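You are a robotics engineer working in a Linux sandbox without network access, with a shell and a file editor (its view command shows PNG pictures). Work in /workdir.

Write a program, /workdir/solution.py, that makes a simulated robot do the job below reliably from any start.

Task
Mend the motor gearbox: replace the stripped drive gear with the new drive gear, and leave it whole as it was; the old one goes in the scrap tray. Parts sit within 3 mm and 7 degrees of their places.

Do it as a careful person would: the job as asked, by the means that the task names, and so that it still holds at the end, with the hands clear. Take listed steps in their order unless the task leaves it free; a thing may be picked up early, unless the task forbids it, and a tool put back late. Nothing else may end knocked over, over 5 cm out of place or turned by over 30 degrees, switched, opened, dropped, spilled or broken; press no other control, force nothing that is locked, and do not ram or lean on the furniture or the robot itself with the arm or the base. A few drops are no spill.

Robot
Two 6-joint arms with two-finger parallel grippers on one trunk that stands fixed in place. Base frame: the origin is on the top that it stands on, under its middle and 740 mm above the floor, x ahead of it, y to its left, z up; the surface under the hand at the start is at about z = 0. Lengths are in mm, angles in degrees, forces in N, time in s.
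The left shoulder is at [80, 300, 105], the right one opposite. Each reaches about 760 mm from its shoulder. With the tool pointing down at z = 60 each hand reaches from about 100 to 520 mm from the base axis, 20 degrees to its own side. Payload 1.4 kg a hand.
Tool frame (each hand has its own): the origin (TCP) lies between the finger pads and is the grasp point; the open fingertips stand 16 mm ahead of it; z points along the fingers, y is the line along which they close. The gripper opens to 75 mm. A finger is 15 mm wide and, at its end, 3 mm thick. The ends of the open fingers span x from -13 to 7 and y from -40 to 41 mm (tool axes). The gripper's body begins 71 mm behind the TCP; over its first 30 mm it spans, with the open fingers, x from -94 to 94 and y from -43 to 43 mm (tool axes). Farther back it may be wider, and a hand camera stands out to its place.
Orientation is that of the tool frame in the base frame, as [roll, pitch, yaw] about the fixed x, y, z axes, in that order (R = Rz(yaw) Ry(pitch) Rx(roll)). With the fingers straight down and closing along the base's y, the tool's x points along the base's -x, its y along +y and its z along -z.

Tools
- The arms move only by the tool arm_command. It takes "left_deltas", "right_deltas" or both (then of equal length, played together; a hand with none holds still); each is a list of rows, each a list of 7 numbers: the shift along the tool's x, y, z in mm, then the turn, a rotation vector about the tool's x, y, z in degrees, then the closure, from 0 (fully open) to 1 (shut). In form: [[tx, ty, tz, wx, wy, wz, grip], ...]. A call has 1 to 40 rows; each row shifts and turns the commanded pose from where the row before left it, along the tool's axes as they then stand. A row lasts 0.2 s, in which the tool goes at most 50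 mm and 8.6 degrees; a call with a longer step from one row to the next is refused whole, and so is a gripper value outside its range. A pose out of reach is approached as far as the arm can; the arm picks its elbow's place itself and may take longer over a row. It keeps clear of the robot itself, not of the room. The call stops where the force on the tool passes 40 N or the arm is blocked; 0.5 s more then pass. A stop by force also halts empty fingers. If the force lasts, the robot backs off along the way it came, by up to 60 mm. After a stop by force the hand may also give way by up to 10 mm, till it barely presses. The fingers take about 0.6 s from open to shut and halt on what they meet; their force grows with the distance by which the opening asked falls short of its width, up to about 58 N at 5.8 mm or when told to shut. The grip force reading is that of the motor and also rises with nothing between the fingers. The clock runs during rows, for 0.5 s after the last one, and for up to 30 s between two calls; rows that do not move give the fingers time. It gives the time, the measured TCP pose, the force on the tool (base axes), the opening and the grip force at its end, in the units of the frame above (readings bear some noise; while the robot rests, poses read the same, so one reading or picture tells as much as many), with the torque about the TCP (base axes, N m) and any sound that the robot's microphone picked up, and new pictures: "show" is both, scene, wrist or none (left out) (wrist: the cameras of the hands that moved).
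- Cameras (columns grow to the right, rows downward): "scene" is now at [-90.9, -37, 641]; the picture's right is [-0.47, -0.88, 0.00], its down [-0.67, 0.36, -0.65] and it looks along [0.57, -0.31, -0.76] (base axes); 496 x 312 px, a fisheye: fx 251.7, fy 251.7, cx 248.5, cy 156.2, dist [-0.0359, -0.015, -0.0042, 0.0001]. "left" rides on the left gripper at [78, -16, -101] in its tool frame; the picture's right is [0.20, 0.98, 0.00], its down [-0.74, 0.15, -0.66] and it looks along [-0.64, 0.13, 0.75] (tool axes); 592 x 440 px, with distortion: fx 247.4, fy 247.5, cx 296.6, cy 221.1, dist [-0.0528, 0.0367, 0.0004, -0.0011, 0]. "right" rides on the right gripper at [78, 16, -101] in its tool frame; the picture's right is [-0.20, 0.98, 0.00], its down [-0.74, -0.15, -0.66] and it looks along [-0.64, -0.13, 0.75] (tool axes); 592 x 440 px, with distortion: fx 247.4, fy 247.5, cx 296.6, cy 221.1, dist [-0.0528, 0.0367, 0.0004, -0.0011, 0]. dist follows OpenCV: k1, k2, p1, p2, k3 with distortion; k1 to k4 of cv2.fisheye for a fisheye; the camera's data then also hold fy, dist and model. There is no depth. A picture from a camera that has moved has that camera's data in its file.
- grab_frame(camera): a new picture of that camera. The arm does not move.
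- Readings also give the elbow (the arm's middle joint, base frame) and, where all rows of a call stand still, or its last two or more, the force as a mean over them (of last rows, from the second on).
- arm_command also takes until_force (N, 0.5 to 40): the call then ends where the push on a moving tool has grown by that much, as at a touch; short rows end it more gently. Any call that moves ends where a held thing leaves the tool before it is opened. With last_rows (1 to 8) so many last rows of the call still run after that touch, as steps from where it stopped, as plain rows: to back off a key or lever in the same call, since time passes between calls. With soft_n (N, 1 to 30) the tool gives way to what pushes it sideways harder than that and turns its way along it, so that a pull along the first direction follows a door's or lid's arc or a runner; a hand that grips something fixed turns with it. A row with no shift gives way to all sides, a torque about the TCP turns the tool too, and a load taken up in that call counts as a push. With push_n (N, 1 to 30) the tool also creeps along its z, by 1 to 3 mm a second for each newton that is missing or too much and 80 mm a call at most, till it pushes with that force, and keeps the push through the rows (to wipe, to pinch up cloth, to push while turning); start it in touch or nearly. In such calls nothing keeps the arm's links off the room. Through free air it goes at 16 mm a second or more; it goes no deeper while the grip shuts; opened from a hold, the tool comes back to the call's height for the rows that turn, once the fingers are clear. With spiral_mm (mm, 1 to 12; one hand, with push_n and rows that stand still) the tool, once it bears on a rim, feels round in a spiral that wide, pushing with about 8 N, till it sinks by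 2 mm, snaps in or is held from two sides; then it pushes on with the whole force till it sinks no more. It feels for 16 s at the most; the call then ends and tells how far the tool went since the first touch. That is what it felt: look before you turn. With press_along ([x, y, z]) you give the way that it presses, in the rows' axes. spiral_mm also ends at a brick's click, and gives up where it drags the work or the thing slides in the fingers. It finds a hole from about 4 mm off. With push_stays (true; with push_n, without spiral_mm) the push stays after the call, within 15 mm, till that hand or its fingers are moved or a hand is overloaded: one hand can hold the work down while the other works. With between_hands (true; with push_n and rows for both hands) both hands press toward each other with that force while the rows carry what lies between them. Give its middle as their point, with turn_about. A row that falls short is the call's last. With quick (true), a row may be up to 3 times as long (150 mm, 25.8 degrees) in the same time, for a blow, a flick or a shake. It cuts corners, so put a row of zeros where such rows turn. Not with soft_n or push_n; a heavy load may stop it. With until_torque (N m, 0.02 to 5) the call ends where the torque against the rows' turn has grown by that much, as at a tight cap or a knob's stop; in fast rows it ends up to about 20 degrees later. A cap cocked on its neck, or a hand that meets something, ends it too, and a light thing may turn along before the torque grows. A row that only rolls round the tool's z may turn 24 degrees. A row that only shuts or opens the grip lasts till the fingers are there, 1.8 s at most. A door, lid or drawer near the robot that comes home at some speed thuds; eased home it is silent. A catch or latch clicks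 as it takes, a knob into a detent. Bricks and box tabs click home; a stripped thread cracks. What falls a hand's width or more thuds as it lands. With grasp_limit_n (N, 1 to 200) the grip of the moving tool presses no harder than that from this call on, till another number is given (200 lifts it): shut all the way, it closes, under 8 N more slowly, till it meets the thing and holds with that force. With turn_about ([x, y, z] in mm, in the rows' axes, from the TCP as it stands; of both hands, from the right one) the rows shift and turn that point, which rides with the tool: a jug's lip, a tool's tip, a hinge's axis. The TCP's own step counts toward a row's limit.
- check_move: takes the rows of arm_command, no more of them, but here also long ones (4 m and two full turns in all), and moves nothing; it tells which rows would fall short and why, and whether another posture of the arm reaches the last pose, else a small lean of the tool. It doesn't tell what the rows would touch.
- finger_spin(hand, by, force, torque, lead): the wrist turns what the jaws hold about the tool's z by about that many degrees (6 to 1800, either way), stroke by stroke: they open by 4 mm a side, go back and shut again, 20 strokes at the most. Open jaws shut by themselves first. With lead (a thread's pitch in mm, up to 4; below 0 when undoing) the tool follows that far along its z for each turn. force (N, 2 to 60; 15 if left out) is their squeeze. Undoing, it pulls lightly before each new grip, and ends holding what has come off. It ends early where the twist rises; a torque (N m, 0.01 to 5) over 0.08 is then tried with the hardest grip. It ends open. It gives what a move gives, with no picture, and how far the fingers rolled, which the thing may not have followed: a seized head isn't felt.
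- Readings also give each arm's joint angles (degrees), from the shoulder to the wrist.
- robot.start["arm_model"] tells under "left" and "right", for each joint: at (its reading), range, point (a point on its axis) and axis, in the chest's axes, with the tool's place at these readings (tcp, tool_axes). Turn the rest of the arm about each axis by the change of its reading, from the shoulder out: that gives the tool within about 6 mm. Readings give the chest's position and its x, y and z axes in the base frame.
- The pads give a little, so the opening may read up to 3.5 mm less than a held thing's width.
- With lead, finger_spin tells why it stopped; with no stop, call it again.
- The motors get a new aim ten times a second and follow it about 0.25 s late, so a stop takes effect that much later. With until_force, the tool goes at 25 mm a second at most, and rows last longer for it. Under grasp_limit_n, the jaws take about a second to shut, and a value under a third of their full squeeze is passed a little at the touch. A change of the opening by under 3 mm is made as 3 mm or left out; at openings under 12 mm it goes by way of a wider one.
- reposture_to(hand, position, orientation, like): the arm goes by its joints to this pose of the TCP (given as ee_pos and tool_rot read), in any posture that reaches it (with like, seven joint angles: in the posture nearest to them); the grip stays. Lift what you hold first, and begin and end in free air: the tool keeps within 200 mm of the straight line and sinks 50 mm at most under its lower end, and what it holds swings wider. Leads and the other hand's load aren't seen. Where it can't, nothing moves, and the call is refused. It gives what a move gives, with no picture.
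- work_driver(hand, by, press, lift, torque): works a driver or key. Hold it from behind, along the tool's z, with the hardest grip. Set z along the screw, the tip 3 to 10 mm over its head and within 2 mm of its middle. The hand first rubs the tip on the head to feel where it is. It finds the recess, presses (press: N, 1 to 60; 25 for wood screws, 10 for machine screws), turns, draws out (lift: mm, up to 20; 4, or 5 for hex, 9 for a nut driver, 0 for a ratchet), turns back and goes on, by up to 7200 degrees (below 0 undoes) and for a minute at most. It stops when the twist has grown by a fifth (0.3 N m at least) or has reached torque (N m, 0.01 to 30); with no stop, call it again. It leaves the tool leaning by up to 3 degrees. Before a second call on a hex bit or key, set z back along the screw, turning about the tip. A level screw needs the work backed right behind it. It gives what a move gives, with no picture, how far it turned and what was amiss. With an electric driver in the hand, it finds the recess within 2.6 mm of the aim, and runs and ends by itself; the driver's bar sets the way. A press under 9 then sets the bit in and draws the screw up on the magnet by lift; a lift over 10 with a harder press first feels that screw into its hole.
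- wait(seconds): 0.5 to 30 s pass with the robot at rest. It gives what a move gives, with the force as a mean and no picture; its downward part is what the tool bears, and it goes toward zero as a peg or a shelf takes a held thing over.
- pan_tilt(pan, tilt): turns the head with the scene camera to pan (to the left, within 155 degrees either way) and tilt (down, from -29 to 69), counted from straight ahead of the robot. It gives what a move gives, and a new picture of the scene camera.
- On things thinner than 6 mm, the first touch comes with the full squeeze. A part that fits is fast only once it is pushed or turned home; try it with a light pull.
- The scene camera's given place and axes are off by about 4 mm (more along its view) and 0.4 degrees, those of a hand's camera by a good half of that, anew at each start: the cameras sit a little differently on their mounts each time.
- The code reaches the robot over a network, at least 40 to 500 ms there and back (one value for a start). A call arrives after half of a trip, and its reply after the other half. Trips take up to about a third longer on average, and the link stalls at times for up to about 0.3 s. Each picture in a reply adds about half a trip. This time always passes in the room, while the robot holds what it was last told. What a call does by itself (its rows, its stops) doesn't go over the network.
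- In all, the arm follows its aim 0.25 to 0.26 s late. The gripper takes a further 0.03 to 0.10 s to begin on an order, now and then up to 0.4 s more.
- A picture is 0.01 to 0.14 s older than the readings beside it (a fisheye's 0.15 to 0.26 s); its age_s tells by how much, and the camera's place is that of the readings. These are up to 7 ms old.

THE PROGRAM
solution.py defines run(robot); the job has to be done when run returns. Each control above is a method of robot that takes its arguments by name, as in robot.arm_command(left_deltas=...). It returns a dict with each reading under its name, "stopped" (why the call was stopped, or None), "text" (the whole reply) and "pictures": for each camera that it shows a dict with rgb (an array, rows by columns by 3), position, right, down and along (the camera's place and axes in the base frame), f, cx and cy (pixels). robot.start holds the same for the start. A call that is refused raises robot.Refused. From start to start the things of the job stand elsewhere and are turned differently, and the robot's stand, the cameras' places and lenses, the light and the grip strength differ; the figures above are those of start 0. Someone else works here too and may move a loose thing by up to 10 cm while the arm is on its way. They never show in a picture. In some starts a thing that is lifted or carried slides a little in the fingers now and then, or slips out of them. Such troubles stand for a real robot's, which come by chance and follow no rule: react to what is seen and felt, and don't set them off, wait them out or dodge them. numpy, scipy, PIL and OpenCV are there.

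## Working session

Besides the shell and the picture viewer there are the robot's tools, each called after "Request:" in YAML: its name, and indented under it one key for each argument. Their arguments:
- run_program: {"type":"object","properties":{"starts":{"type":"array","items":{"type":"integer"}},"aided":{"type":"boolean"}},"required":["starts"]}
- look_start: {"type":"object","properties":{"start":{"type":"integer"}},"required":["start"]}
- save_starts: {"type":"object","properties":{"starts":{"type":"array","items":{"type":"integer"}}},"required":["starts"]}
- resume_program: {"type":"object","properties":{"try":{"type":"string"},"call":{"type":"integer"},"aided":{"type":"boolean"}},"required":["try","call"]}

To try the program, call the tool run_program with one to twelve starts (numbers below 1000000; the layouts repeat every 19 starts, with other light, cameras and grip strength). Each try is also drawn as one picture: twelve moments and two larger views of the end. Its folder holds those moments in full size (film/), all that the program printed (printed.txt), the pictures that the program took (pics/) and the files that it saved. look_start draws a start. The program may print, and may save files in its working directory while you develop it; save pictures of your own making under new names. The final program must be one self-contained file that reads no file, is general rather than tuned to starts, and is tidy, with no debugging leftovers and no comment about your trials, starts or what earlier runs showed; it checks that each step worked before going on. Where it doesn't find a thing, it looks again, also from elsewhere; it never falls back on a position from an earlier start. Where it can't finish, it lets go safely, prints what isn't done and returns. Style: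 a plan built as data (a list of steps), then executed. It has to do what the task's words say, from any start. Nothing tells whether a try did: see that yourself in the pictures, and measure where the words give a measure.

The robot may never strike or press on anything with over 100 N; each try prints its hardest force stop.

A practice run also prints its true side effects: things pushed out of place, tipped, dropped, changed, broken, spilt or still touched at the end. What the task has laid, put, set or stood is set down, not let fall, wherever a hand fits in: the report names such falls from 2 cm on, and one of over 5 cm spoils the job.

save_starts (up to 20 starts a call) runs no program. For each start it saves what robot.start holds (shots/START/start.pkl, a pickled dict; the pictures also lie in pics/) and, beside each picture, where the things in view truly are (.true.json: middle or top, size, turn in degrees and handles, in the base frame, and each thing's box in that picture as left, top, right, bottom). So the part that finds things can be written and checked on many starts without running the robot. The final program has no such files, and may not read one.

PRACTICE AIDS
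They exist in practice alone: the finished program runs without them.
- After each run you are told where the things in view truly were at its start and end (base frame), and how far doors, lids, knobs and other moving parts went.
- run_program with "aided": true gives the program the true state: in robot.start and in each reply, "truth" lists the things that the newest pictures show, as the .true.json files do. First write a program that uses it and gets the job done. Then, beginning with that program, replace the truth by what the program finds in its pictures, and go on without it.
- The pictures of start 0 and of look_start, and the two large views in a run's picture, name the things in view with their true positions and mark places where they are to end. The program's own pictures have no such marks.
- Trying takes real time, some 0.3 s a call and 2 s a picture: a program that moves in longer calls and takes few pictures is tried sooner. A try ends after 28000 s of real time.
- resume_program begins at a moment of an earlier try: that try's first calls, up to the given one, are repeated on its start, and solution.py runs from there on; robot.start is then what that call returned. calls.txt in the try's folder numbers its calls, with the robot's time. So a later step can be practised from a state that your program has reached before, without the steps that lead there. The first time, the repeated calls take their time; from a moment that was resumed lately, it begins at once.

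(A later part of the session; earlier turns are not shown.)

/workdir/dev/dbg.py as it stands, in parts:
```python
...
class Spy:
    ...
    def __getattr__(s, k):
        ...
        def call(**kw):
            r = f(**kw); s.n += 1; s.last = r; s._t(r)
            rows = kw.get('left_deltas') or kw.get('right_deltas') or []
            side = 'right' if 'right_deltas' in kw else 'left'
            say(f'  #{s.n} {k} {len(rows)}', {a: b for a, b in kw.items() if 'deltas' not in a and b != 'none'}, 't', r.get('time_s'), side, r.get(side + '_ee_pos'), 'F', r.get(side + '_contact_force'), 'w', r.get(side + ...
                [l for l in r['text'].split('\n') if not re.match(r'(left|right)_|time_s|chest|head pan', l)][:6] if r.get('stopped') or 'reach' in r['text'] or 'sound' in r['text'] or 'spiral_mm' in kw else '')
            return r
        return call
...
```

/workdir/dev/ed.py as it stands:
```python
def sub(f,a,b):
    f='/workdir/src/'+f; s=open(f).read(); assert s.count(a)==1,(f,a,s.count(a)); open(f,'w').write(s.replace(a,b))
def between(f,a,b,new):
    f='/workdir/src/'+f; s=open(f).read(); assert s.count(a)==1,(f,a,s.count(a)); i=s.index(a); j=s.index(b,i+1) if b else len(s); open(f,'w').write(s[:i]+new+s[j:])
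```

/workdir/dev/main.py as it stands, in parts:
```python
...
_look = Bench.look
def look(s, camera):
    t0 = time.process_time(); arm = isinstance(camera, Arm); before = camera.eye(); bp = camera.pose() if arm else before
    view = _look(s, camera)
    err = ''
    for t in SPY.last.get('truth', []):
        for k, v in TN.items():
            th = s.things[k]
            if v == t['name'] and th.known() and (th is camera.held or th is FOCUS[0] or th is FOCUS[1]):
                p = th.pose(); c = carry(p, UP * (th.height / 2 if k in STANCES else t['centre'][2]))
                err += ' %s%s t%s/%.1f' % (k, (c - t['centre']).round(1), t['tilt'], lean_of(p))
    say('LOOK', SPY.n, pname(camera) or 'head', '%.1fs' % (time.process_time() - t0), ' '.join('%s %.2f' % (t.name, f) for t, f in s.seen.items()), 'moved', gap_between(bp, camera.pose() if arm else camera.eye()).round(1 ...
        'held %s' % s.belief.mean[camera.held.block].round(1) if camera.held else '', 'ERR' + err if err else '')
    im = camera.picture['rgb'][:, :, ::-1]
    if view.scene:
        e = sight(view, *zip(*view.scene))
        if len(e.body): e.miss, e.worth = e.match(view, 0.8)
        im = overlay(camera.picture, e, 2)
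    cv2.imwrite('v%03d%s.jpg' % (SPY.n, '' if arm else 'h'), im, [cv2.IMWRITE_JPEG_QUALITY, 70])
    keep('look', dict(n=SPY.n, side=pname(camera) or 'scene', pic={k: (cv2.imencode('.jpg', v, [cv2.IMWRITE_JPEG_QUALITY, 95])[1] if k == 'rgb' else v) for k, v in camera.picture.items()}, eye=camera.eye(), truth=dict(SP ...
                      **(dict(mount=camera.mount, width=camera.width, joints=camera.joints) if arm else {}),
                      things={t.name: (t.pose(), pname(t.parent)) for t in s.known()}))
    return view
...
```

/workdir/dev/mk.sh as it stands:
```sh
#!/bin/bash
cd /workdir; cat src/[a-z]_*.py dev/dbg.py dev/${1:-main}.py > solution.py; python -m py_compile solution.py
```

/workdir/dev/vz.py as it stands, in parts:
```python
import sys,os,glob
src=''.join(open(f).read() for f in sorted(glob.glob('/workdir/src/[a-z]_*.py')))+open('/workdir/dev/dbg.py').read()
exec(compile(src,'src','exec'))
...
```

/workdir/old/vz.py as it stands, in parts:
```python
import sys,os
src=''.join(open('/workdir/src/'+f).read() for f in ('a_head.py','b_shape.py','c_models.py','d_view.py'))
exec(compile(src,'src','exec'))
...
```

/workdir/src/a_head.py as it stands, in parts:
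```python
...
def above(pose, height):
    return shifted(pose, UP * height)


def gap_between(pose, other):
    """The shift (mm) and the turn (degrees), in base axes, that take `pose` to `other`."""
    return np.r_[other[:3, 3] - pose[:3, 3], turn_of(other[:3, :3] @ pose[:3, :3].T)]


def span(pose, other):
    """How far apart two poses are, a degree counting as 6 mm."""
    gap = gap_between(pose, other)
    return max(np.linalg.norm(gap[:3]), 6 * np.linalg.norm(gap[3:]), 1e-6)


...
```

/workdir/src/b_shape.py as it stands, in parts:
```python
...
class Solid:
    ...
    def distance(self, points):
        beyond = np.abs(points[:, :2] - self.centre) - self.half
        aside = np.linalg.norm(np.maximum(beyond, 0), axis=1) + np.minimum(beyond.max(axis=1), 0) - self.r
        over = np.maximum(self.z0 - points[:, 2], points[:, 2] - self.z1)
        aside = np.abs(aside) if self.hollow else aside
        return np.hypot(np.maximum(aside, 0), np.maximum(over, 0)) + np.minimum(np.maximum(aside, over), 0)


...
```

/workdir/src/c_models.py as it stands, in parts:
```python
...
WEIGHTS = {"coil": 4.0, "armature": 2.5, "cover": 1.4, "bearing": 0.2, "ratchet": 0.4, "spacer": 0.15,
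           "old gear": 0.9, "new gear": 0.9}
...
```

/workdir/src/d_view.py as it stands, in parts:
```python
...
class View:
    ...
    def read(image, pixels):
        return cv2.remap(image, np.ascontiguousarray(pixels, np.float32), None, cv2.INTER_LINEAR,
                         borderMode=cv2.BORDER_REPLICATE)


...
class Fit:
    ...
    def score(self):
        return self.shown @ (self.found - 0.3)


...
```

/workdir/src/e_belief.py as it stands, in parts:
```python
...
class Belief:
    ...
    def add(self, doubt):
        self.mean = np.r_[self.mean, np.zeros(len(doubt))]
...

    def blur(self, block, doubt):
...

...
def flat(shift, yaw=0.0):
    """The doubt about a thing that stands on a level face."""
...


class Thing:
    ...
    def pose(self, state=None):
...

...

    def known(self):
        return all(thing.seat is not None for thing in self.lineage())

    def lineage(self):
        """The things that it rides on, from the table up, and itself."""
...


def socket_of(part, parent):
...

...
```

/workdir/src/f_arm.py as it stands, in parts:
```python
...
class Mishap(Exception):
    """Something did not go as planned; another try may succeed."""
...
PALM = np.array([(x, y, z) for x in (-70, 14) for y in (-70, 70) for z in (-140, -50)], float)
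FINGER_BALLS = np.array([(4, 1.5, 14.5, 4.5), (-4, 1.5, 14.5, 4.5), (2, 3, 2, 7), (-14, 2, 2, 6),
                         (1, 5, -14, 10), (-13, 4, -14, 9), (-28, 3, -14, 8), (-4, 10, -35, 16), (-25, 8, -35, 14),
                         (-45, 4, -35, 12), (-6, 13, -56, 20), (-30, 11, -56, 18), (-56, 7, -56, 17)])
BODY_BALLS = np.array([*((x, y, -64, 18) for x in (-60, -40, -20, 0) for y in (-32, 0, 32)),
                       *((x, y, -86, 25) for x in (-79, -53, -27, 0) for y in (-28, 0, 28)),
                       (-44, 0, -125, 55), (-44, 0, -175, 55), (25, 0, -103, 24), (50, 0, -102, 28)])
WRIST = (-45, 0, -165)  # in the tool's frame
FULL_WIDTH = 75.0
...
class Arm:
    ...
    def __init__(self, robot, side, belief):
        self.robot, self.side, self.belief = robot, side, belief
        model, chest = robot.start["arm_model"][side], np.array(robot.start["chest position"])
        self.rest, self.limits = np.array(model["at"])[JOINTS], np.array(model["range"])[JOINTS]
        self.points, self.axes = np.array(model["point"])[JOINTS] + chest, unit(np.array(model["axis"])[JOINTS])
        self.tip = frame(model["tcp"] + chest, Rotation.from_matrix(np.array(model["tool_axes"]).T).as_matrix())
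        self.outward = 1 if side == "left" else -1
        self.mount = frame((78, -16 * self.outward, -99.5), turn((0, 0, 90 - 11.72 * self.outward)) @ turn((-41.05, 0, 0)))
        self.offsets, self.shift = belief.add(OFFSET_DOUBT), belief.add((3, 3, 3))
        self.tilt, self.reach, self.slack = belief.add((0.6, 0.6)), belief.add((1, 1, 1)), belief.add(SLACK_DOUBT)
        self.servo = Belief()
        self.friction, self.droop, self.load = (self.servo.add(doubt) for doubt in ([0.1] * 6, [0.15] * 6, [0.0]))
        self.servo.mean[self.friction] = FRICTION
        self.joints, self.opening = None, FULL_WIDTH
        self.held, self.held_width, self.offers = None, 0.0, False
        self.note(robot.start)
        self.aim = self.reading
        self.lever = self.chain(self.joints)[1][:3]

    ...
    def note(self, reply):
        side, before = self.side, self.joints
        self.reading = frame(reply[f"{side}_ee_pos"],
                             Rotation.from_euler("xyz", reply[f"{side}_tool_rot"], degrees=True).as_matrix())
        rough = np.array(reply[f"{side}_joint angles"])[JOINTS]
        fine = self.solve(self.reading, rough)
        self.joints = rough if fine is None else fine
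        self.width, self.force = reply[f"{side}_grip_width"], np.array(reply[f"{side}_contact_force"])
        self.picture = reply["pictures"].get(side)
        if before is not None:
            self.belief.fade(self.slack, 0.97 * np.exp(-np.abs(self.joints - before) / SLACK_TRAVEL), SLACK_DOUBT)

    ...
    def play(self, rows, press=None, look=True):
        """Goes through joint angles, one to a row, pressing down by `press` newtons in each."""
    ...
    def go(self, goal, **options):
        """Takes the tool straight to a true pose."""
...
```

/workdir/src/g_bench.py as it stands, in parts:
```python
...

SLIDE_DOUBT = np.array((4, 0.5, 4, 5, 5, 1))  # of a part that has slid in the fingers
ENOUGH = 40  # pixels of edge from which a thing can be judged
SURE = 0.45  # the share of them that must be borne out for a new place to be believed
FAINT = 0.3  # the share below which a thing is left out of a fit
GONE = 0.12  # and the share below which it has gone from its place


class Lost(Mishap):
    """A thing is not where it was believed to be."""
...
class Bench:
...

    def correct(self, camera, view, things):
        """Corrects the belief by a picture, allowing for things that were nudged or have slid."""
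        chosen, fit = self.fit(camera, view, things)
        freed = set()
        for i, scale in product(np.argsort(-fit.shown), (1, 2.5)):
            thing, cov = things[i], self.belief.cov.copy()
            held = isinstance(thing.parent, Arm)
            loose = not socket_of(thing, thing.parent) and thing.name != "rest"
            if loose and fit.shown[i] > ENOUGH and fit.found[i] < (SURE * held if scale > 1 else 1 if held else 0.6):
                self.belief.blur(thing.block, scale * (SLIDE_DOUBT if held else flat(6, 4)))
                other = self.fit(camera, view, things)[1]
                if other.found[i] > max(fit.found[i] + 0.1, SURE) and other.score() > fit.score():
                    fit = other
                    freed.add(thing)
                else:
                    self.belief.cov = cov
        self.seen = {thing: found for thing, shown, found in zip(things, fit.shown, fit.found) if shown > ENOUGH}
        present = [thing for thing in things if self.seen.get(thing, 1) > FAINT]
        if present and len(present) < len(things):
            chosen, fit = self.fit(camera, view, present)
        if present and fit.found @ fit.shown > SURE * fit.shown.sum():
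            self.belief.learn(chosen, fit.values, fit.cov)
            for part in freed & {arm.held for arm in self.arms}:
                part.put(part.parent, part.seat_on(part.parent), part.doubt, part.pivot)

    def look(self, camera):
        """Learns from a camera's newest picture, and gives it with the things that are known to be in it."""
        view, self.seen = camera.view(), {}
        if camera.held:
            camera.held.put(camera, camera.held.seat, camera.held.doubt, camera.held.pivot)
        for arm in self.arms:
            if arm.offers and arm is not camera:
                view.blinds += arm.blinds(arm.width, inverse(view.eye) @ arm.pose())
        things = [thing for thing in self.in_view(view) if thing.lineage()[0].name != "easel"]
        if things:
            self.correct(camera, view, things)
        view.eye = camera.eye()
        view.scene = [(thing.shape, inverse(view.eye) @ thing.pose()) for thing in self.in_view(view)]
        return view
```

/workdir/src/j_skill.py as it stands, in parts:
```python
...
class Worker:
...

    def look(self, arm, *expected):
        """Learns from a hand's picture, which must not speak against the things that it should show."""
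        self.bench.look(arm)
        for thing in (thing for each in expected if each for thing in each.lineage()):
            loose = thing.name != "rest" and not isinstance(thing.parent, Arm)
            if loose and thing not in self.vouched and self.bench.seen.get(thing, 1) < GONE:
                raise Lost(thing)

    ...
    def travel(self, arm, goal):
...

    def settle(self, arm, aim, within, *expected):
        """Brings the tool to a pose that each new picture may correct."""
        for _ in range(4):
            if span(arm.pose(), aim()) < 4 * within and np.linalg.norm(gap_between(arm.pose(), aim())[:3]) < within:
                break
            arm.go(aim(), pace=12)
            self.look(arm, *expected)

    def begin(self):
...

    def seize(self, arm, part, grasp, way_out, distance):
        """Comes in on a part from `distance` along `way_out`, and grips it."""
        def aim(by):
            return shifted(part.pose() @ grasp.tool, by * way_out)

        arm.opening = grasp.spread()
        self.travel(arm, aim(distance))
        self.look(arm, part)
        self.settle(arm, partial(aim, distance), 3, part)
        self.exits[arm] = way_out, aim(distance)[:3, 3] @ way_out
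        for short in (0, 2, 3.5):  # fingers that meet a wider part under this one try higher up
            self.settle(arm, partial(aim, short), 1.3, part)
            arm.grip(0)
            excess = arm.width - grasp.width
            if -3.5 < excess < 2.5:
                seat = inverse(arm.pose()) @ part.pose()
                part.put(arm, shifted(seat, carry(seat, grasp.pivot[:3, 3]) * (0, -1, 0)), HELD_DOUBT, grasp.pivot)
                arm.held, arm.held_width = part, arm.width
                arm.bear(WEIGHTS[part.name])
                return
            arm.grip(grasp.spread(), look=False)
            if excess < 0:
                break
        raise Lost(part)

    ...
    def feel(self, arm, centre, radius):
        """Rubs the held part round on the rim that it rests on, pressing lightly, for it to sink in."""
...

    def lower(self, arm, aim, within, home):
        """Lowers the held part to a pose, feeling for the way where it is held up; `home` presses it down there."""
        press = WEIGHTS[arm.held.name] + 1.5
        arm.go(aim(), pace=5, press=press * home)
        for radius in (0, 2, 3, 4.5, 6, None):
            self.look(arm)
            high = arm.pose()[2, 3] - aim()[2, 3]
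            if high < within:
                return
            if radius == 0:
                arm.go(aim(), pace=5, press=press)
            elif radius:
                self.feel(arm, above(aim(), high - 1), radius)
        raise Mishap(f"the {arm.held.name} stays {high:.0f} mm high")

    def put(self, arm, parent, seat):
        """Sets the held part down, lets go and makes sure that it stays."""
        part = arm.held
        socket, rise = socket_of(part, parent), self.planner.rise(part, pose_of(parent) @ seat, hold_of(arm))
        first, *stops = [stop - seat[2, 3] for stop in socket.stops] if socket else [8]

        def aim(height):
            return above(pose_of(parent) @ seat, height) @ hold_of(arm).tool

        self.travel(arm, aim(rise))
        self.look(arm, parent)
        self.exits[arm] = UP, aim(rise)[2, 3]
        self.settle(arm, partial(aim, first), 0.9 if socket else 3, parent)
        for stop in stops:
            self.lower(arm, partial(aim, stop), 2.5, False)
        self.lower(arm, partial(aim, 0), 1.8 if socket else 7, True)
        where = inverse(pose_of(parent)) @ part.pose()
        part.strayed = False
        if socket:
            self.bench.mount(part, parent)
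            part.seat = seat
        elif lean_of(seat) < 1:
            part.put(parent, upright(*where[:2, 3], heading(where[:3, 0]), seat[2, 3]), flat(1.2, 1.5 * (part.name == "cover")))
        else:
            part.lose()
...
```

```bash
cd /workdir/dev && python - <<'EOF'
from ed import *
between('f_arm.py','FINGER_BALLS =','WRIST =','''FINGER_BALLS = np.array([(4, 1.5, 14.5, 4.5), (-4, 1.5, 14.5, 4.5), (2, 3, 2, 7), (-14, 2, 2, 6),
                         (1, 5, -14, 10), (-13, 4, -14, 9), (-28, 3, -14, 8), (-4, 10, -35, 16), (-25, 8, -35, 14),
                         (-45, 4, -35, 12), (-4, 13, -60, 20), (-28, 12, -60, 19), (-52, 11, -57, 19),
                         (-74, 10, -62, 18), (-92, 10, -66, 16)])
BODY_BALLS = np.array([*((x, y, -82, 24) for x in (-80, -54, -28, -2) for y in (-28, 0, 28)),
                       (-44, 0, -125, 45), (-50, 0, -175, 55), (25, 0, -110, 20), (50, 0, -106, 22)])
''')
sub('f_arm.py','''        self.held, self.held_width, self.offers = None, 0.0, False
''','''        self.held, self.held_width, self.offers, self.snapped = None, 0.0, False, False
''')
sub('f_arm.py','''        self.picture = reply["pictures"].get(side)
''','''        self.picture = reply["pictures"].get(side)
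        self.snapped |= "snap" in reply["text"]
''')
sub('e_belief.py','''    def known(self):
''','''    def loose(self):
        """Does it lie free on a face, where a nudge may shift it?"""
        return self.name not in ("rest", "leaflet") and not isinstance(self.parent, Arm) and not socket_of(self, self.parent)

    def known(self):
''')
between('g_bench.py','    def correct(self','        self.seen = {thing: found','''    def correct(self, camera, view, things, slides):
        """Corrects the belief by a picture, allowing for things that were nudged and, if it `slides`, for the held one."""
        chosen, fit = self.fit(camera, view, things)
        freed = set()
        for i in np.argsort(-fit.shown):
            thing = things[i]
            for below, doubt, gain in NUDGES if thing.loose() else SLIDES * (slides and isinstance(thing.parent, Arm)):
                if fit.shown[i] > ENOUGH and fit.found[i] < below:
                    cov = self.belief.cov.copy()
                    self.belief.blur(thing.block, doubt)
                    other = self.fit(camera, view, things)[1]
                    if other.found[i] > max(fit.found[i] + gain, SURE) and other.score() > fit.score():
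                        fit = other
                        freed.add(thing)
                    else:
                        self.belief.cov = cov
''')
sub('g_bench.py','''SLIDE_DOUBT = np.array((4, 0.5, 4, 5, 5, 1))  # of a part that has slid in the fingers
''','')
sub('g_bench.py','''GONE = 0.12  # and the share below which it has gone from its place
''','''GONE = 0.12  # and the share below which it has gone from its place
NUDGES = [(SURE, flat(6, 4), 0.1)]  # a share below which a wider doubt is tried, that doubt, and the gain that it must bring
SLIDES = [(0.7, (4, 0.5, 4, 5, 5, 1), 0.15), (FAINT, (10, 1, 10, 12, 12, 3), 0.25)]
''')
sub('g_bench.py','def look(self, camera):','def look(self, camera, slides=True):')
sub('g_bench.py','self.correct(camera, view, things)','self.correct(camera, view, things, slides)')

sub('j_skill.py','''    def settle(self, arm, aim, within, *expected):
        """Brings the tool to a pose that each new picture may correct."""
        for _ in range(4):
            if span(arm.pose(), aim()) < 4 * within and np.linalg.norm(gap_between(arm.pose(), aim())[:3]) < within:
                break
            arm.go(aim(), pace=12)
            self.look(arm, *expected)
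''','''    def arrive(self, arm, goal, thing):
        """Travels to a pose by a thing, and judges that thing's place afresh from there."""
        self.travel(arm, goal)
        for each in thing.lineage() if thing else ():
            if each.loose():
                self.bench.belief.blur(each.block, (1.2, 1.2, 0, 0, 0, 0.6))
        self.look(arm, thing)

    def settle(self, arm, aim, within, thing):
        """Brings the tool to a pose that each new picture of a thing may correct."""
        blocked = 0
        for _ in range(4):
            goal = aim()
            if span(arm.pose(), goal) < 4 * within and distance(arm.pose(), goal) < within:
                return
            arm.go(goal, pace=12)
            blocked += distance(arm.pose(), goal) > 5.5
            if blocked > 1:
                raise Mishap(f"something is in the way of the {arm.side} hand")
            self.look(arm, thing)
''')
sub('j_skill.py','''    def look(self, arm, *expected):
        """Learns from a hand's picture, which must not speak against the things that it should show."""
        self.bench.look(arm)
        for thing in (thing for each in expected if each for thing in each.lineage()):
''','''    def look(self, arm, expected=None):
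        """Learns from a hand's picture, which must not speak against a thing that it should show."""
        self.bench.look(arm)
        for thing in expected.lineage() if expected else ():
''')
sub('j_skill.py','''        self.travel(arm, aim(distance))
        self.look(arm, part)
        self.settle(arm, partial(aim, distance), 3, part)
        self.exits[arm] = way_out, aim(distance)[:3, 3] @ way_out
''','''        self.arrive(arm, aim(start), part)
        self.settle(arm, partial(aim, start), 3, part)
        self.exits[arm] = way_out, aim(start)[:3, 3] @ way_out
''')
sub('j_skill.py','''way_out, distance):
        """Comes in on a part from `distance` along `way_out`, and grips it."""''','''way_out, start):
        """Comes in on a part from `start` mm along `way_out`, and grips it."""''')
sub('j_skill.py','''        self.travel(arm, aim(rise))
        self.look(arm, parent)
''','''        self.arrive(arm, aim(rise), parent)
''')
sub('a_head.py','''def span(pose, other):''','''def distance(pose, other):
    return np.linalg.norm(other[:3, 3] - pose[:3, 3])


def span(pose, other):''')
between('j_skill.py','    def lower(self','    def put(self','''    def lower(self, arm, aim, within, home):
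        """Lowers the held part to a pose, feeling for the way where it is held up; `home` presses it down there."""
        press = WEIGHTS[arm.held.name] + 1.5
        arm.go(aim(), pace=5, press=press * home)
        for radius in (0, 2, 3, 4.5, 6, None):
            self.bench.look(arm, slides=radius != 0)
            high = arm.pose()[2, 3] - aim()[2, 3]
            if high < within:
                return
            if radius == 0:
                arm.go(aim(), pace=5, press=press)
            elif radius:
                self.feel(arm, above(aim(), high - 1), radius)
        raise Mishap(f"the {arm.held.name} stays {high:.0f} mm high")

    def push_home(self, arm):
        """Pushes the held part straight down, ever harder, till it snaps in."""
        joints, press, arm.snapped = arm.joints, 6, False
        while not arm.snapped and press < 33:
            arm.play([joints] * 5, press=np.minimum(np.arange(1, 6) * 2, 6) + press)
            print(arm.held.name, press + 6, arm.force, (arm.pose()[:3, 3] - arm.pose(joints=joints)[:3, 3]).round(1), arm.snapped)
            press += 6
        arm.play([joints] * 6, press=np.linspace(press, 3, 6))

''')
sub('j_skill.py','''        self.lower(arm, partial(aim, 0), 1.8 if socket else 7, True)
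''','''        self.lower(arm, partial(aim, 0), 3 if socket else 7, True)
        if socket and parent.name == "case":
            self.push_home(arm)
''')
EOF
grep -n "distance" ../src/*.py | grep -v "solid.distance\|def distance" | cut -c1-150
python - <<'EOF'
import re
s=open('/workdir/dev/dbg.py').read()
s=s.replace("""or 'sound' in r['text'] or 'spiral_mm' in kw else '')
""","""or 'spiral_mm' in kw else '', *heard)
            if heard: print('#%d' % s.n, *heard)
""").replace("""            side = 'right' if""","""            heard = [l for l in r['text'].split('\\n') if 'heard' in l]
            side = 'right' if""")
open('/workdir/dev/dbg.py','w').write(s)
s=open('/workdir/dev/main.py').read()
s=s.replace("def look(s, camera):","def look(s, camera, **k):").replace("_look(s, camera)","_look(s, camera, **k)")
open('/workdir/dev/main.py','w').write(s)
EOF
```

```text
../src/a_head.py:9:from scipy.spatial.distance import cdist
../src/d_view.py:54:    """The distance and the tone of the first solid that each ray meets."""
../src/d_view.py:136:    rays, distance = unit(points[kept]), np.linalg.norm(points[kept], axis=1)
../src/d_view.py:140:    clear = (depths[0] > distance - 1.2) & (depths[1:].max(axis=0) > distance - 3) & ~view.hides(points[kept])
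../src/f_arm.py:110:        """A point's heading from the arm's foot, and its distance."""
../src/h_search.py:63:            pixels, distance = view.project(local), np.linalg.norm(local, axis=1)
../src/h_search.py:64:            gaps = np.clip(size * view.focal[0] / distance / 6, 2, 5).round()
../src/h_search.py:65:            kept = np.flatnonzero((local[:, 2] > 0.3 * distance) & (distance < 1.9 * view.eye[2, 3]) & view.inside(pixels))
../src/h_search.py:115:        shown, found, distance = np.reshape(results, (-1, 3)).T
../src/h_search.py:117:                    np.count_nonzero((shown > 25) & (found > 0.4) & (distance < CLOSE)))
../src/i_plan.py:89:            gaps.append(PARKED_ARM.distance(carry(inverse(upright(*waits[:2, 3], course_of(waits))), middles)))
../src/j_skill.py:67:            if span(arm.pose(), goal) < 4 * within and distance(arm.pose(), goal) < within:
../src/j_skill.py:70:            blocked += distance(arm.pose(), goal) > 5.5
```

```bash
cd /workdir/dev && sed -i 's/^def distance(pose, other):/def apart(pose, other):/' ../src/a_head.py && sed -i 's/distance(arm.pose(), goal)/apart(arm.pose(), goal)/' ../src/j_skill.py && export OMP_NUM_THREADS=1 && (python pl.py 0 1 2 3 4 5 6 7 8 > /tmp/p1.txt & python pl.py 9 10 11 12 13 14 15 16 17 18 > /tmp/p2.txt; wait); cat /tmp/p1.txt /tmp/p2.txt | cut -c1-620; ./mk.sh
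```

```text
0 54s room 8 coil L364/0/p56>L277/0/p56 z260 | armat L365/0/p60>L258/0/p60 z244 | cover L358/-39/p68>L196/30/p68 z201 | beari L350/0/p80>L250/-15/p80 z152 | ratch L348/0/p72>L222/15/p72 z199 | space L350/0/p80>L307/-30/p80 z148 | old g R511/0/p64>R221/-30/p64 z207 | new g L449/0/p80>L350/8/p80 z159 | space L307/-30/p80>L350/0/p80 z148 | ratch L222/15/p72>L348/0/p72 z199 | beari L250/-15/p80>L350/0/p80 z152 | cover L196/30/p68>L358/-39/p68 z201 | armat L258/0/p60>L365/0/p60 z244 | coil L277/0/p56>L364/0/p56 z260
1 49s room 12 coil L373/0/p56>L279/0/p56 z260 | armat L374/0/p60>L314/0/p60 z240 | cover L367/-36/p75>L261/-15/p75 z169 | beari L357/0/p80>L336/0/p80 z148 | ratch L357/0/p80>L349/0/p80 z192 | space L357/0/p80>L231/30/p80 z155 | old g R523/0/p64>R292/0/p64 z188 | new g L441/0/p80>L357/-9/p80 z159 | space L231/30/p80>L357/0/p80 z155 | ratch L349/0/p80>L357/0/p80 z192 | beari L336/0/p80>L357/0/p80 z148 | cover L261/-15/p75>L367/-36/p75 z169 | armat L314/0/p60>L374/0/p60 z240 | coil L279/0/p56>L373/0/p56 z260
2 51s room 13 coil L295/0/p56>L287/0/p56 z257 | armat L296/0/p60>L278/0/p60 z239 | cover L285/-1/p68>L204/30/p68 z164 | beari L275/0/p80>L286/0/p80 z148 | ratch L275/0/p80>L206/30/p80 z163 | space L275/0/p80>L230/0/p80 z177 | old g R403/0/p80>R255/0/p80 z169 | new g R369/0/p80>R403/7/p80 z155 | space L230/0/p80>L275/0/p80 z177 | ratch L206/30/p80>L275/0/p80 z163 | beari L286/0/p80>L275/0/p80 z148 | cover L204/30/p68>L285/-1/p68 z164 | armat L278/0/p60>L296/0/p60 z239 | coil L287/0/p56>L295/0/p56 z257
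3 49s room 1 coil L342/0/p56>L283/0/p56 z258 | armat L343/0/p60>L277/0/p60 z240 | cover L333/-34/p60>L213/30/p60 z165 | beari L326/0/p80>L269/-15/p80 z149 | ratch L326/0/p80>L341/-15/p80 z147 | space L326/0/p80>L224/30/p80 z182 | <room 1 ends 1 28> | old g L322/0/p64>L562/0/p64 z179 | new g L428/0/p80>L326/11/p80 z160 | space L224/30/p80>L326/0/p80 z182 | ratch L341/-15/p80>L326/0/p80 z147 | beari L269/-15/p80>L326/0/p80 z149 | cover L213/30/p60>L333/-34/p60 z165 | armat L277/0/p60>L343/0/p60 z240 | coil L283/0/p56>L342/0/p56 z258
4 51s room 10 coil L287/0/p56>L289/0/p56 z257 | armat L288/0/p60>L350/0/p60 z240 | cover L279/-16/p75>L282/-30/p75 z163 | beari L268/0/p80>L353/0/p80 z151 | ratch L268/0/p80>L351/0/p80 z195 | space L268/0/p80>L338/15/p80 z179 | old g R451/0/p72>R328/0/p72 z167 | new g L462/0/p80>L268/20/p80 z175 | space L338/15/p80>L268/0/p80 z179 | ratch L351/0/p80>L268/0/p80 z195 | beari L353/0/p80>L268/0/p80 z151 | cover L282/-30/p75>L279/-16/p75 z163 | armat L350/0/p60>L288/0/p60 z240 | coil L289/0/p56>L287/0/p56 z257
5 49s room 9 coil L334/0/p56>L287/0/p56 z257 | armat L335/0/p60>L282/0/p60 z240 | cover L335/-73/p60>L226/-30/p60 z214 | beari L332/0/p80>L258/0/p80 z150 | ratch L332/0/p80>L220/-30/p80 z153 | space L332/0/p80>L339/-15/p80 z147 | old g R504/0/p64>R262/0/p64 z193 | new g L452/0/p80>L332/-35/p80 z161 | space L339/-15/p80>L332/0/p80 z147 | ratch L220/-30/p80>L332/0/p80 z153 | beari L258/0/p80>L332/0/p80 z150 | cover L226/-30/p60>L335/-73/p60 z214 | armat L282/0/p60>L335/0/p60 z240 | coil L287/0/p56>L334/0/p56 z257
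6 49s room 8 coil L315/0/p56>L289/0/p56 z257 | armat L316/0/p60>L326/0/p60 z239 | cover L318/-78/p68>L239/0/p68 z167 | beari L315/0/p80>L294/0/p80 z148 | ratch L315/0/p80>L345/0/p80 z192 | space L315/0/p80>L345/15/p80 z192 | old g R435/0/p72>R256/0/p72 z174 | new g R363/30/p72>R436/-52/p72 z159 | space L345/15/p80>L315/0/p80 z192 | ratch L345/0/p80>L315/0/p80 z192 | beari L294/0/p80>L315/0/p80 z148 | cover L239/0/p68>L318/-78/p68 z167 | armat L326/0/p60>L316/0/p60 z239 | coil L289/0/p56>L315/0/p56 z257
7 64s room 5 coil L229/15/p56>L285/0/p56 z257 | armat L229/0/p60>L324/0/p60 z242 | cover L227/-66/p60>L265/30/p60 z177 | beari L223/0/p80>L319/-30/p80 z152 | ratch L223/0/p80>L355/0/p80 z201 | space L221/15/p72>L225/-30/p72 z146 | old g L219/15/p64>L562/0/p64 z169 | new g L479/0/p80>L223/-8/p80 z188 | space L227/-70/p80>L223/-25/p80 z147 | ratch L355/0/p80>L223/0/p80 z201 | beari L319/-30/p80>L223/0/p80 z152 | cover L265/30/p60>L227/-66/p60 z177 | armat L324/0/p60>L229/0/p60 z242 | coil L285/0/p56>L229/15/p56 z257
8 56s room -3 coil L291/0/p56>L281/0/p56 z257 | armat L292/0/p60>L323/0/p60 z239 | cover L294/-77/p68>L238/15/p68 z165 | beari L290/0/p80>L289/0/p80 z148 | ratch L290/0/p80>L348/0/p80 z193 | space L290/0/p80>L368/-30/p80 z194 | <room -3 ends -3 28> | old g L289/0/p72>L517/-15/p72 z139 | new g L372/0/p80>L291/-47/p80 z158 | space L368/-30/p80>L290/0/p80 z194 | ratch L348/0/p80>L290/0/p80 z193 | beari L289/0/p80>L290/0/p80 z148 | cover L238/15/p68>L294/-77/p68 z165 | armat L323/0/p60>L292/0/p60 z239 | coil L281/0/p56>L291/0/p56 z257
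9 53s room 12 coil L288/0/p56>L289/0/p56 z256 | armat L289/0/p60>L282/0/p60 z239 | cover L291/-77/p60>L230/-30/p60 z209 | beari L288/0/p80>L266/0/p80 z148 | ratch L288/0/p80>L226/0/p80 z148 | space L288/0/p80>L335/0/p80 z178 | old g R482/0/p72>R358/0/p72 z167 | new g L438/0/p80>L288/-41/p80 z168 | space L335/0/p80>L288/0/p80 z178 | ratch L226/0/p80>L288/0/p80 z148 | beari L266/0/p80>L288/0/p80 z148 | cover L230/-30/p60>L291/-77/p60 z209 | armat L282/0/p60>L289/0/p60 z239 | coil L289/0/p56>L288/0/p56 z256
10 60s room 8 coil L337/0/p56>L281/0/p56 z258 | armat L338/0/p60>L307/0/p60 z239 | cover L335/-62/p68>L225/15/p68 z170 | beari L330/0/p80>L345/0/p80 z193 | ratch L330/0/p80>L328/30/p80 z192 | space L330/0/p80>L384/-15/p80 z148 | old g L326/0/p64>L514/0/p64 z135 | new g L406/0/p80>L330/-12/p80 z158 | space L384/-15/p80>L330/0/p80 z148 | ratch L328/30/p80>L330/0/p80 z192 | beari L345/0/p80>L330/0/p80 z193 | cover L225/15/p68>L335/-62/p68 z170 | armat L307/0/p60>L338/0/p60 z239 | coil L281/0/p56>L337/0/p56 z258
11 59s room 5 coil L369/0/p56>L285/0/p56 z260 | armat L370/0/p60>L269/0/p60 z243 | cover L375/-87/p75>L188/30/p75 z201 | beari L374/0/p80>L273/0/p80 z153 | ratch L374/0/p80>L230/-30/p80 z157 | space L374/0/p80>L205/30/p80 z202 | old g L368/0/p58>L548/0/p58 z135 | new g L478/0/p80>L374/-49/p80 z159 | space L205/30/p80>L374/0/p80 z202 | ratch L230/-30/p80>L374/0/p80 z157 | beari L273/0/p80>L374/0/p80 z153 | cover L188/30/p75>L375/-87/p75 z201 | armat L269/0/p60>L370/0/p60 z243 | coil L285/0/p56>L369/0/p56 z260
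12 51s room 10 coil L342/0/p56>L279/0/p56 z258 | armat L342/0/p60>L288/0/p60 z240 | cover L350/82/p68>L210/30/p68 z175 | beari L351/0/p80>L289/0/p80 z149 | ratch L349/0/p72>L219/15/p72 z184 | space L351/0/p80>L248/-30/p80 z152 | old g R511/0/p64>R305/0/p64 z188 | new g L451/0/p80>L352/-64/p80 z159 | space L248/-30/p80>L351/0/p80 z152 | ratch L219/15/p72>L349/0/p72 z184 | beari L289/0/p80>L351/0/p80 z149 | cover L210/30/p68>L350/82/p68 z175 | armat L288/0/p60>L342/0/p60 z240 | coil L279/0/p56>L342/0/p56 z258
13 52s room 11 coil L353/0/p56>L280/0/p56 z259 | armat L353/0/p60>L290/0/p60 z240 | cover L355/-75/p68>L214/30/p68 z174 | beari L351/0/p80>L261/-30/p80 z152 | ratch L351/0/p80>L341/0/p80 z177 | space L351/0/p80>L211/15/p80 z185 | old g R513/0/p64>R359/0/p64 z178 | new g L452/0/p80>L351/-27/p80 z159 | space L211/15/p80>L351/0/p80 z185 | ratch L341/0/p80>L351/0/p80 z177 | beari L261/-30/p80>L351/0/p80 z152 | cover L214/30/p68>L355/-75/p68 z174 | armat L290/0/p60>L353/0/p60 z240 | coil L280/0/p56>L353/0/p56 z259
14 47s room 11 coil L395/0/p56>L280/0/p56 z263 | armat L396/0/p60>L284/0/p60 z245 | cover L387/-31/p68>L200/30/p68 z190 | beari L378/0/p80>L284/0/p80 z152 | ratch L378/0/p80>L242/-30/p80 z156 | space L378/0/p80>L315/-30/p80 z179 | old g R537/0/p58>R357/0/p58 z180 | new g L463/0/p80>L378/11/p80 z156 | space L315/-30/p80>L378/0/p80 z179 | ratch L242/-30/p80>L378/0/p80 z156 | beari L284/0/p80>L378/0/p80 z152 | cover L200/30/p68>L387/-31/p68 z190 | armat L284/0/p60>L396/0/p60 z245 | coil L280/0/p56>L395/0/p56 z263
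15 43s room 12 coil L331/0/p56>L289/0/p56 z257 | armat L331/0/p60>L296/0/p60 z239 | cover L327/-34/p88>L296/-29/p88 z162 | beari L315/0/p80>L228/0/p80 z151 | ratch L315/0/p80>L211/30/p80 z151 | space L315/0/p80>L217/-30/p80 z181 | old g R395/0/p80>R311/0/p80 z161 | new g R312/0/p80>R395/2/p80 z159 | space L217/-30/p80>L315/0/p80 z181 | ratch L211/30/p80>L315/0/p80 z151 | beari L228/0/p80>L315/0/p80 z151 | cover L296/-29/p88>L327/-34/p88 z162 | armat L296/0/p60>L331/0/p60 z239 | coil L289/0/p56>L331/0/p56 z257
16 57s room 6 coil L387/0/p56>L281/0/p56 z262 | armat L388/0/p60>L317/0/p60 z241 | cover L391/-79/p68>L240/30/p68 z176 | beari L388/0/p80>L286/-30/p80 z153 | ratch L388/0/p80>L323/30/p80 z193 | space L388/0/p80>L346/0/p80 z178 | old g L384/0/p64>L553/0/p64 z135 | new g L469/0/p80>L388/-15/p80 z156 | space L346/0/p80>L388/0/p80 z178 | ratch L323/30/p80>L388/0/p80 z193 | beari L286/-30/p80>L388/0/p80 z153 | cover L240/30/p68>L391/-79/p68 z176 | armat L317/0/p60>L388/0/p60 z241 | coil L281/0/p56>L387/0/p56 z262
17 56s room 2 coil L332/0/p56>L278/0/p56 z258 | armat L333/0/p60>L280/0/p60 z240 | cover L323/-35/p60>L216/30/p60 z164 | beari L316/0/p80>L271/-15/p80 z149 | ratch L316/0/p80>L334/0/p80 z177 | space L314/0/p72>L226/30/p72 z180 | <room 2 ends 2 28> | old g L314/0/p72>L509/0/p72 z135 | new g L399/0/p80>L316/20/p80 z159 | space L228/50/p80>L316/20/p80 z180 | ratch L334/0/p80>L316/0/p80 z177 | beari L271/-15/p80>L316/0/p80 z149 | cover L216/30/p60>L323/-35/p60 z164 | armat L280/0/p60>L333/0/p60 z240 | coil L278/0/p56>L332/0/p56 z258
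18 46s room 12 coil L256/0/p56>L283/0/p56 z257 | armat L257/0/p60>L366/0/p60 z244 | cover L252/-45/p75>L349/0/p75 z212 | beari L243/0/p80>L292/0/p80 z149 | ratch L243/0/p80>L254/0/p80 z147 | space L243/0/p80>L333/0/p80 z150 | old g R485/0/p72>R293/0/p72 z180 | new g L442/0/p80>L243/-6/p80 z177 | space L333/0/p80>L243/0/p80 z150 | ratch L254/0/p80>L243/0/p80 z147 | beari L292/0/p80>L243/0/p80 z149 | cover L349/0/p75>L252/-45/p75 z212 | armat L366/0/p60>L257/0/p60 z244 | coil L283/0/p56>L256/0/p56 z257
```

Request:
run_program:
  starts: [0,3,7,8]
  aided: true

```text
start 0: the program ran to its end; ended at 215 s after 45 calls; force stops 0; side effects: none; picture: runs/015_start0/film.png
truly, at the start (base frame, mm): drill gear case middle [366.0, 107.0, 51.0], turned -71.0 degrees; drive gear middle [340.0, -53.0, 22.0], turned -100.0 degrees; armature middle [370.0, 95.0, 125.0], turned -71.0 degrees; field coil middle [370.0, 95.0, 136.0], turned -71.0 degrees; gear cover middle [366.0, 107.0, 86.0], turned -71.0 degrees; scrap top [268.0, -213.0, 4.0], turned -56.0 degrees; scrap tray middle [268.0, -213.0, 14.0], turned -56.0 degrees; strip-down board middle [238.0, 415.0, 33.0], turned -88.0 degrees; gearbox leaflet middle [565.0, 123.0, 133.0], turned -90.0 degrees; spares board middle [345.0, -54.0, 13.0], turned -100.0 degrees
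truly, at the end (base frame, mm): drill gear case middle [366.0, 107.0, 51.0], turned -71.0 degrees; drive gear middle [340.0, -53.0, 22.0], turned -100.0 degrees; armature middle [473.0, 315.0, 17.0], turned -1.0 degrees; field coil middle [248.0, 512.0, 35.0], turned 14.0 degrees; gear cover middle [366.0, 107.0, 86.0], turned -71.0 degrees; scrap top [268.0, -213.0, 4.0], turned -56.0 degrees; strip-down board middle [238.0, 415.0, 33.0], turned -88.0 degrees; scrap tray middle [268.0, -213.0, 14.0], turned -56.0 degrees; spares board middle [345.0, -54.0, 13.0], turned -100.0 degrees
#40 heard: thud
#40 put left rest - the armature slipped from the fingers
move armature to rest: the armature slipped from the fingers
#44 find armature (array([470., 315.,  17.]), 'lean 90', 'yaw 91', None)
#44 move armature rest - the armature cannot be brought to the rest
Stopped, as the armature cannot be brought to the rest. Not done: move armature rest; move cover board; move bearing board; move ratchet board; move spacer board; move old gear tray; move new gear case; move spacer case; move ratchet case; move bearing case; move cover case; move armature case; move coil case; confirm old gear tray; clear
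calls 45 time 215.0 cpu 119

start 3: the program ran to its end; ended at 991 s after 242 calls; force stops 0; side effects: none; picture: runs/015_start3/film.png
truly, at the start (base frame, mm): drill gear case middle [369.0, 160.0, 51.0], turned -58.0 degrees; drive gear middle [374.0, 6.0, 22.0], turned -89.0 degrees; armature middle [376.0, 149.0, 125.0], turned -58.0 degrees; field coil middle [376.0, 149.0, 136.0], turned -58.0 degrees; gear cover middle [369.0, 160.0, 86.0], turned -58.0 degrees; scrap top [388.0, -164.0, 4.0], turned -91.0 degrees; scrap tray middle [388.0, -164.0, 14.0], turned -91.0 degrees; strip-down board middle [253.0, 426.0, 33.0], turned -86.0 degrees; gearbox leaflet middle [571.0, 126.0, 133.0], turned -91.0 degrees; spares board middle [379.0, 6.0, 13.0], turned -89.0 degrees
truly, at the end (base frame, mm): drill gear case middle [369.0, 160.0, 51.0], turned -58.0 degrees; armature middle [376.0, 149.0, 125.0], turned -59.0 degrees; field coil middle [375.0, 150.0, 136.0], turned -54.0 degrees; gear cover middle [369.0, 160.0, 86.0], turned -58.0 degrees; stripped drive gear middle [388.0, -164.0, 9.0], turned -90.0 degrees; scrap top [388.0, -164.0, 4.0], turned -91.0 degrees; strip-down board middle [253.0, 426.0, 33.0], turned -86.0 degrees; scrap tray middle [388.0, -164.0, 14.0], turned -91.0 degrees; spares board middle [379.0, 6.0, 13.0], turned -89.0 degrees
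#50 heard: pop
new gear 12 [ 0.3 -0.8 10.3] [-0.5 -0.  -1. ] False
new gear 18 [ 0.1 -0.7 14.9] [-0.6  0.2 -2.1] False
new gear 24 [ 1.3 -1.5 20. ] [-1.4  0.  -2.2] False
new gear 30 [ 1.   0.1 22.8] [-3.   1.6 -4.5] False
new gear 36 [ 1.7 -0.3 28.3] [-3.6  0.5 -7.9] False
spacer 12 [ 1.9 -0.1 11.3] [-0.3  0.1 -0.9] False
spacer 18 [ 0.   0.  15.5] [-0.8 -0.3 -1.6] False
spacer 24 [ 1.1 -0.4 18.8] [-1.1  0.3 -2.3] False
spacer 30 [ 0.9 -0.2 24.8] [-2.8  0.8 -5.6] False
spacer 36 [ 2.6 -0.8 28.2] [-3.9  0.8 -7.8] False
ratchet 12 [ 1.7 -0.2  9.9] [-0.6 -0.5 -1.2] False
ratchet 18 [ 0.6 -0.5 12.9] [-0.3  0.7 -1.6] False
ratchet 24 [ 1.2  0.7 19.4] [-1.1 -0.5 -2.4] False
ratchet 30 [ 0.5  0.2 24.3] [-2.2  1.1 -4.4] False
ratchet 36 [ 0.5 -0.2 28.3] [-2.9  0.4 -8.1] False
bearing 12 [ 0.8  0.1 10. ] [-0.5  0.  -1.3] False
bearing 18 [ 1.   0.  12.7] [-0.4  0.8 -1.9] False
bearing 24 [ 1.2  0.6 19.4] [-1.  -0.6 -2.8] False
bearing 30 [ 0.7 -0.6 23.9] [-1.8  1.3 -4.8] False
bearing 36 [ 1.7  0.4 28.9] [-2.7  0.2 -8.1] False
cover 12 [ 0.   0.3 10.4] [-1.   0.2 -1.1] False
cover 18 [ 0.1  0.4 14.4] [-2.6  0.7 -2. ] False
cover 24 [ 0.1  0.5 20.1] [-4.1  2.3 -4. ] False
#193 heard: snap
cover 30 [ 1.3 -0.1 23.3] [-5.7  1.  -9.3] True
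armature 12 [ 1.3 -0.6  9.8] [-1.2 -0.1 -1.3] False
armature 18 [-0.3  0.6 14. ] [-3.2  0.4 -3. ] False
armature 24 [ 1.3 -0.7 18.1] [-3.5  0.9 -3.7] False
armature 30 [ 2.  -1.2 21.5] [-5.7  0.5 -9.6] False
armature 36 [ 2.2 -0.7 26.6] [ -5.9   1.5 -10.4] False
coil 12 [1.3 0.5 6.5] [-0.7  0.8 -1.3] False
coil 18 [ 0.6  0.8 10. ] [-3.1  0.4 -2.6] False
coil 24 [ 1.  -0.2 16.2] [-3.9  0.8 -3.8] False
coil 30 [ 4.4 -1.4 20.1] [-5.9  0.7 -9.5] False
coil 36 [ 2.9 -1.2 24.7] [ -6.4   1.4 -10.8] False
Done.
calls 242 time 990.6 cpu 328

start 7: the program ran to its end; ended at 913 s after 247 calls; force stops 0; side effects: none; picture: runs/015_start7/film.png
truly, at the start (base frame, mm): drill gear case middle [236.0, 152.0, 51.0], turned -105.0 degrees; drive gear middle [388.0, -52.0, 22.0], turned -106.0 degrees; armature middle [233.0, 139.0, 125.0], turned -105.0 degrees; field coil middle [233.0, 139.0, 136.0], turned -105.0 degrees; gear cover middle [236.0, 152.0, 86.0], turned -105.0 degrees; scrap top [335.0, -196.0, 4.0], turned -87.0 degrees; scrap tray middle [335.0, -196.0, 14.0], turned -87.0 degrees; strip-down board middle [302.0, 417.0, 33.0], turned -68.0 degrees; gearbox leaflet middle [596.0, 183.0, 133.0], turned -94.0 degrees; spares board middle [393.0, -53.0, 13.0], turned -106.0 degrees
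truly, at the end (base frame, mm): drill gear case middle [236.0, 152.0, 51.0], turned -105.0 degrees; armature middle [233.0, 139.0, 125.0], turned -106.0 degrees; field coil middle [232.0, 139.0, 136.0], turned -105.0 degrees; gear cover middle [236.0, 152.0, 86.0], turned -106.0 degrees; stripped drive gear middle [338.0, -199.0, 9.0], turned -143.0 degrees; scrap top [335.0, -193.0, 4.0], turned -85.0 degrees; strip-down board middle [302.0, 417.0, 33.0], turned -68.0 degrees; scrap tray middle [335.0, -193.0, 14.0], turned -85.0 degrees; spares board middle [392.0, -52.0, 13.0], turned -106.0 degrees
#50 heard: pop
new gear 12 [-0.7  0.1  9.8] [-0.   0.  -0.2] False
new gear 18 [-0.1  0.  14.6] [ 0.   0.2 -0.4] False
new gear 24 [-0.1  1.  19.7] [-0.5 -0.1 -0.7] False
new gear 30 [-0.3  0.9 25.2] [-1.8  1.1 -3.8] False
new gear 36 [-0.8  1.1 26.6] [-2.   1.3 -4.1] False
spacer 12 [ 0.7 -0.4 10.8] [ 0.1  0.2 -0.3] False
spacer 18 [-0.2 -0.1 14.9] [ 0.6  0.7 -0.3] False
spacer 24 [ 0.4  1.2 20.9] [-0.2  0.1 -0.9] False
spacer 30 [-0.5  0.7 25.7] [-0.4  0.9 -3.7] False
spacer 36 [-1.3  0.2 26.8] [-1.5  1.4 -4.8] False
ratchet 12 [-1.4  1.  10.4] [-0.2 -0.1 -0.3] False
ratchet 18 [-0.9  1.3 15.6] [ 0.1 -0.4 -0.7] False
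ratchet 24 [ 0.2  0.5 21.3] [ 0.2  0.2 -1.3] False
ratchet 30 [-0.4  1.9 24.5] [-0.4 -0.4 -3.7] False
ratchet 36 [-0.2  0.6 25.1] [-1.   0.9 -5.8] False
bearing 12 [ 0.3  0.4 11. ] [-0.1 -0.  -0.2] False
bearing 18 [-1.5  0.3 16. ] [-0.1  0.  -0.5] False
bearing 24 [-0.7  0.3 20. ] [-0.4 -0.4 -0.6] False
bearing 30 [-0.1 -0.7 23.6] [-0.4 -0.2 -3.4] False
bearing 36 [-0.7  0.1 26.6] [-1.3  0.5 -5. ] False
#191 feel left 2 
#192 feel left 3 
#193 feel left 4.5 
cover 12 [ 0.  -0.8 10.7] [ 0.4  1.  -0.7] False
cover 18 [-0.7  0.2 15.8] [-0.   0.5 -1.1] False
cover 24 [-1.2 -0.5 19.1] [ 0.7  1.4 -1.5] False
#197 heard: snap
cover 30 [ 0.2  0.1 24. ] [-0.5  1.9 -5.9] True
armature 12 [0.3 0.6 7.6] [-0.3  0.3 -0.5] False
armature 18 [ 0.9 -0.3 12.2] [-0.4  1.2 -2.2] False
armature 24 [ 1.7 -0.9 16.8] [-0.8  2.2 -4. ] False
armature 30 [ 0.8 -1.1 21.5] [-1.1  4.1 -6.5] False
armature 36 [ 0.2 -0.4 26.4] [-1.3  4.4 -6.9] False
coil 12 [ 1.6 -0.4  7.2] [-0.3  0.6 -0.2] False
coil 18 [ 1.6 -0.8 12.2] [-0.3  1.4 -2.3] False
coil 24 [ 0.3 -0.5 15.5] [ 0.1  3.4 -4. ] False
coil 30 [ 3.5  1.3 21.1] [-1.2  4.1 -6.6] False
coil 36 [ 2.3 -1.6 25.8] [-0.9  5.2 -7.3] False
Done.
calls 247 time 913.1 cpu 345

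start 8: the program ran to its end; ended at 906 s after 251 calls; force stops 0; side effects: none; picture: runs/015_start8/film.png
truly, at the start (base frame, mm): drill gear case middle [316.0, 153.0, 51.0], turned -107.0 degrees; drive gear middle [274.0, -7.0, 22.0], turned -87.0 degrees; armature middle [312.0, 140.0, 125.0], turned -107.0 degrees; field coil middle [312.0, 140.0, 136.0], turned -107.0 degrees; gear cover middle [316.0, 153.0, 86.0], turned -107.0 degrees; scrap top [280.0, -172.0, 4.0], turned -89.0 degrees; strip-down board middle [311.0, 412.0, 33.0], turned -91.0 degrees; scrap tray middle [280.0, -172.0, 14.0], turned -89.0 degrees; gearbox leaflet middle [556.0, 96.0, 133.0], turned -93.0 degrees; spares board middle [279.0, -7.0, 13.0], turned -87.0 degrees
truly, at the end (base frame, mm): drill gear case middle [316.0, 153.0, 51.0], turned -107.0 degrees; armature middle [311.0, 140.0, 125.0], turned -108.0 degrees; field coil middle [311.0, 141.0, 136.0], turned -108.0 degrees; gear cover middle [316.0, 153.0, 86.0], turned -108.0 degrees; stripped drive gear middle [279.0, -173.0, 9.0], turned -144.0 degrees; scrap top [280.0, -172.0, 4.0], turned -89.0 degrees; strip-down board middle [311.0, 412.0, 33.0], turned -91.0 degrees; scrap tray middle [280.0, -172.0, 14.0], turned -89.0 degrees; spares board middle [279.0, -7.0, 13.0], turned -87.0 degrees
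#51 heard: pop
new gear 12 [ 0.4 -0.8  9. ] [-0.4  0.3 -0.6] False
new gear 18 [-0.2  0.2 14.1] [-0.8 -0.1 -1.4] False
new gear 24 [ 0.6  0.2 17.2] [-1.   0.1 -1.8] False
new gear 30 [ 1.1 -0.7 23.8] [-2.8  0.8 -3.6] False
new gear 36 [ 0.5 -0.3 26.8] [-3.5  1.5 -6.9] False
spacer 12 [-0.2  0.1 11.1] [-0.3  0.3 -1.1] False
spacer 18 [ 0.   0.4 13.8] [-0.4  0.5 -1.5] False
spacer 24 [ 0.1  0.2 19.8] [-0.5  0.5 -1.9] False
spacer 30 [ 0.2 -0.2 23.3] [-2.3  1.  -4.4] False
spacer 36 [ 0.7 -0.7 27.4] [-2.6  1.9 -6.8] False
ratchet 12 [ 0.5 -0.3  8.9] [-0.5 -0.4 -0.8] False
ratchet 18 [-0.2  0.2 15.5] [-0.7  0.5 -1.5] False
ratchet 24 [ 0.3  0.7 20.1] [-1.  -0.1 -2. ] False
ratchet 30 [ 1.2 -0.1 25.9] [-2.2  1.4 -4.8] False
ratchet 36 [ 0.5 -2.1 27.4] [-2.7  1.2 -7. ] False
bearing 12 [ 0.  -0.1  9.3] [-0.3  0.3 -1. ] False
bearing 18 [-0.9  0.2 13.1] [-0.4  0.5 -1.5] False
bearing 24 [ 0.9 -0.5 18.9] [-0.6  0.4 -2. ] False
bearing 30 [ 0.6  0.1 23.2] [-2.3  1.1 -4.2] False
bearing 36 [ 1.3 -1.1 28.4] [-2.4  1.4 -7.2] False
#182 take left cover - the cover slipped from the fingers
move cover to case: the cover slipped from the fingers
#185 find cover (array([299., 360.,  33.]), 'lean 0', 'yaw 29', None)
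#198 feel left 2 
cover 12 [ 0.7 -0.2  9.8] [-0.1  0.6 -1. ] False
cover 18 [ 0.1  0.  13.4] [-0.8  0.8 -1.8] False
#201 heard: snap
cover 24 [-2.8  1.1 18. ] [-1.2  1.3 -3.6] True
armature 12 [ 1.1 -0.8  8.1] [-0.8  0.3 -1. ] False
armature 18 [ 1.3  0.4 11.8] [-2.5  1.  -2.2] False
armature 24 [ 0.8 -1.1 16.3] [-2.6  1.9 -3.7] False
armature 30 [ 2.3 -1.8 20.1] [-4.6  2.2 -8.2] False
armature 36 [ 2.3 -1.8 25.9] [-4.8  2.9 -9. ] False
coil 12 [1.4 0.6 7.6] [-1.   0.3 -1.4] False
coil 18 [-0.9 -0.3 12.3] [-2.2  1.4 -2.6] False
coil 24 [ 1.7 -1.1 16.7] [-3.3  1.3 -5.6] False
coil 30 [ 1.2 -0.8 18.5] [-4.4  2.8 -8.9] False
coil 36 [ 1.  -0.6 24.9] [-5.1  2.6 -9.6] False
Done.
calls 251 time 906.0 cpu 374
```

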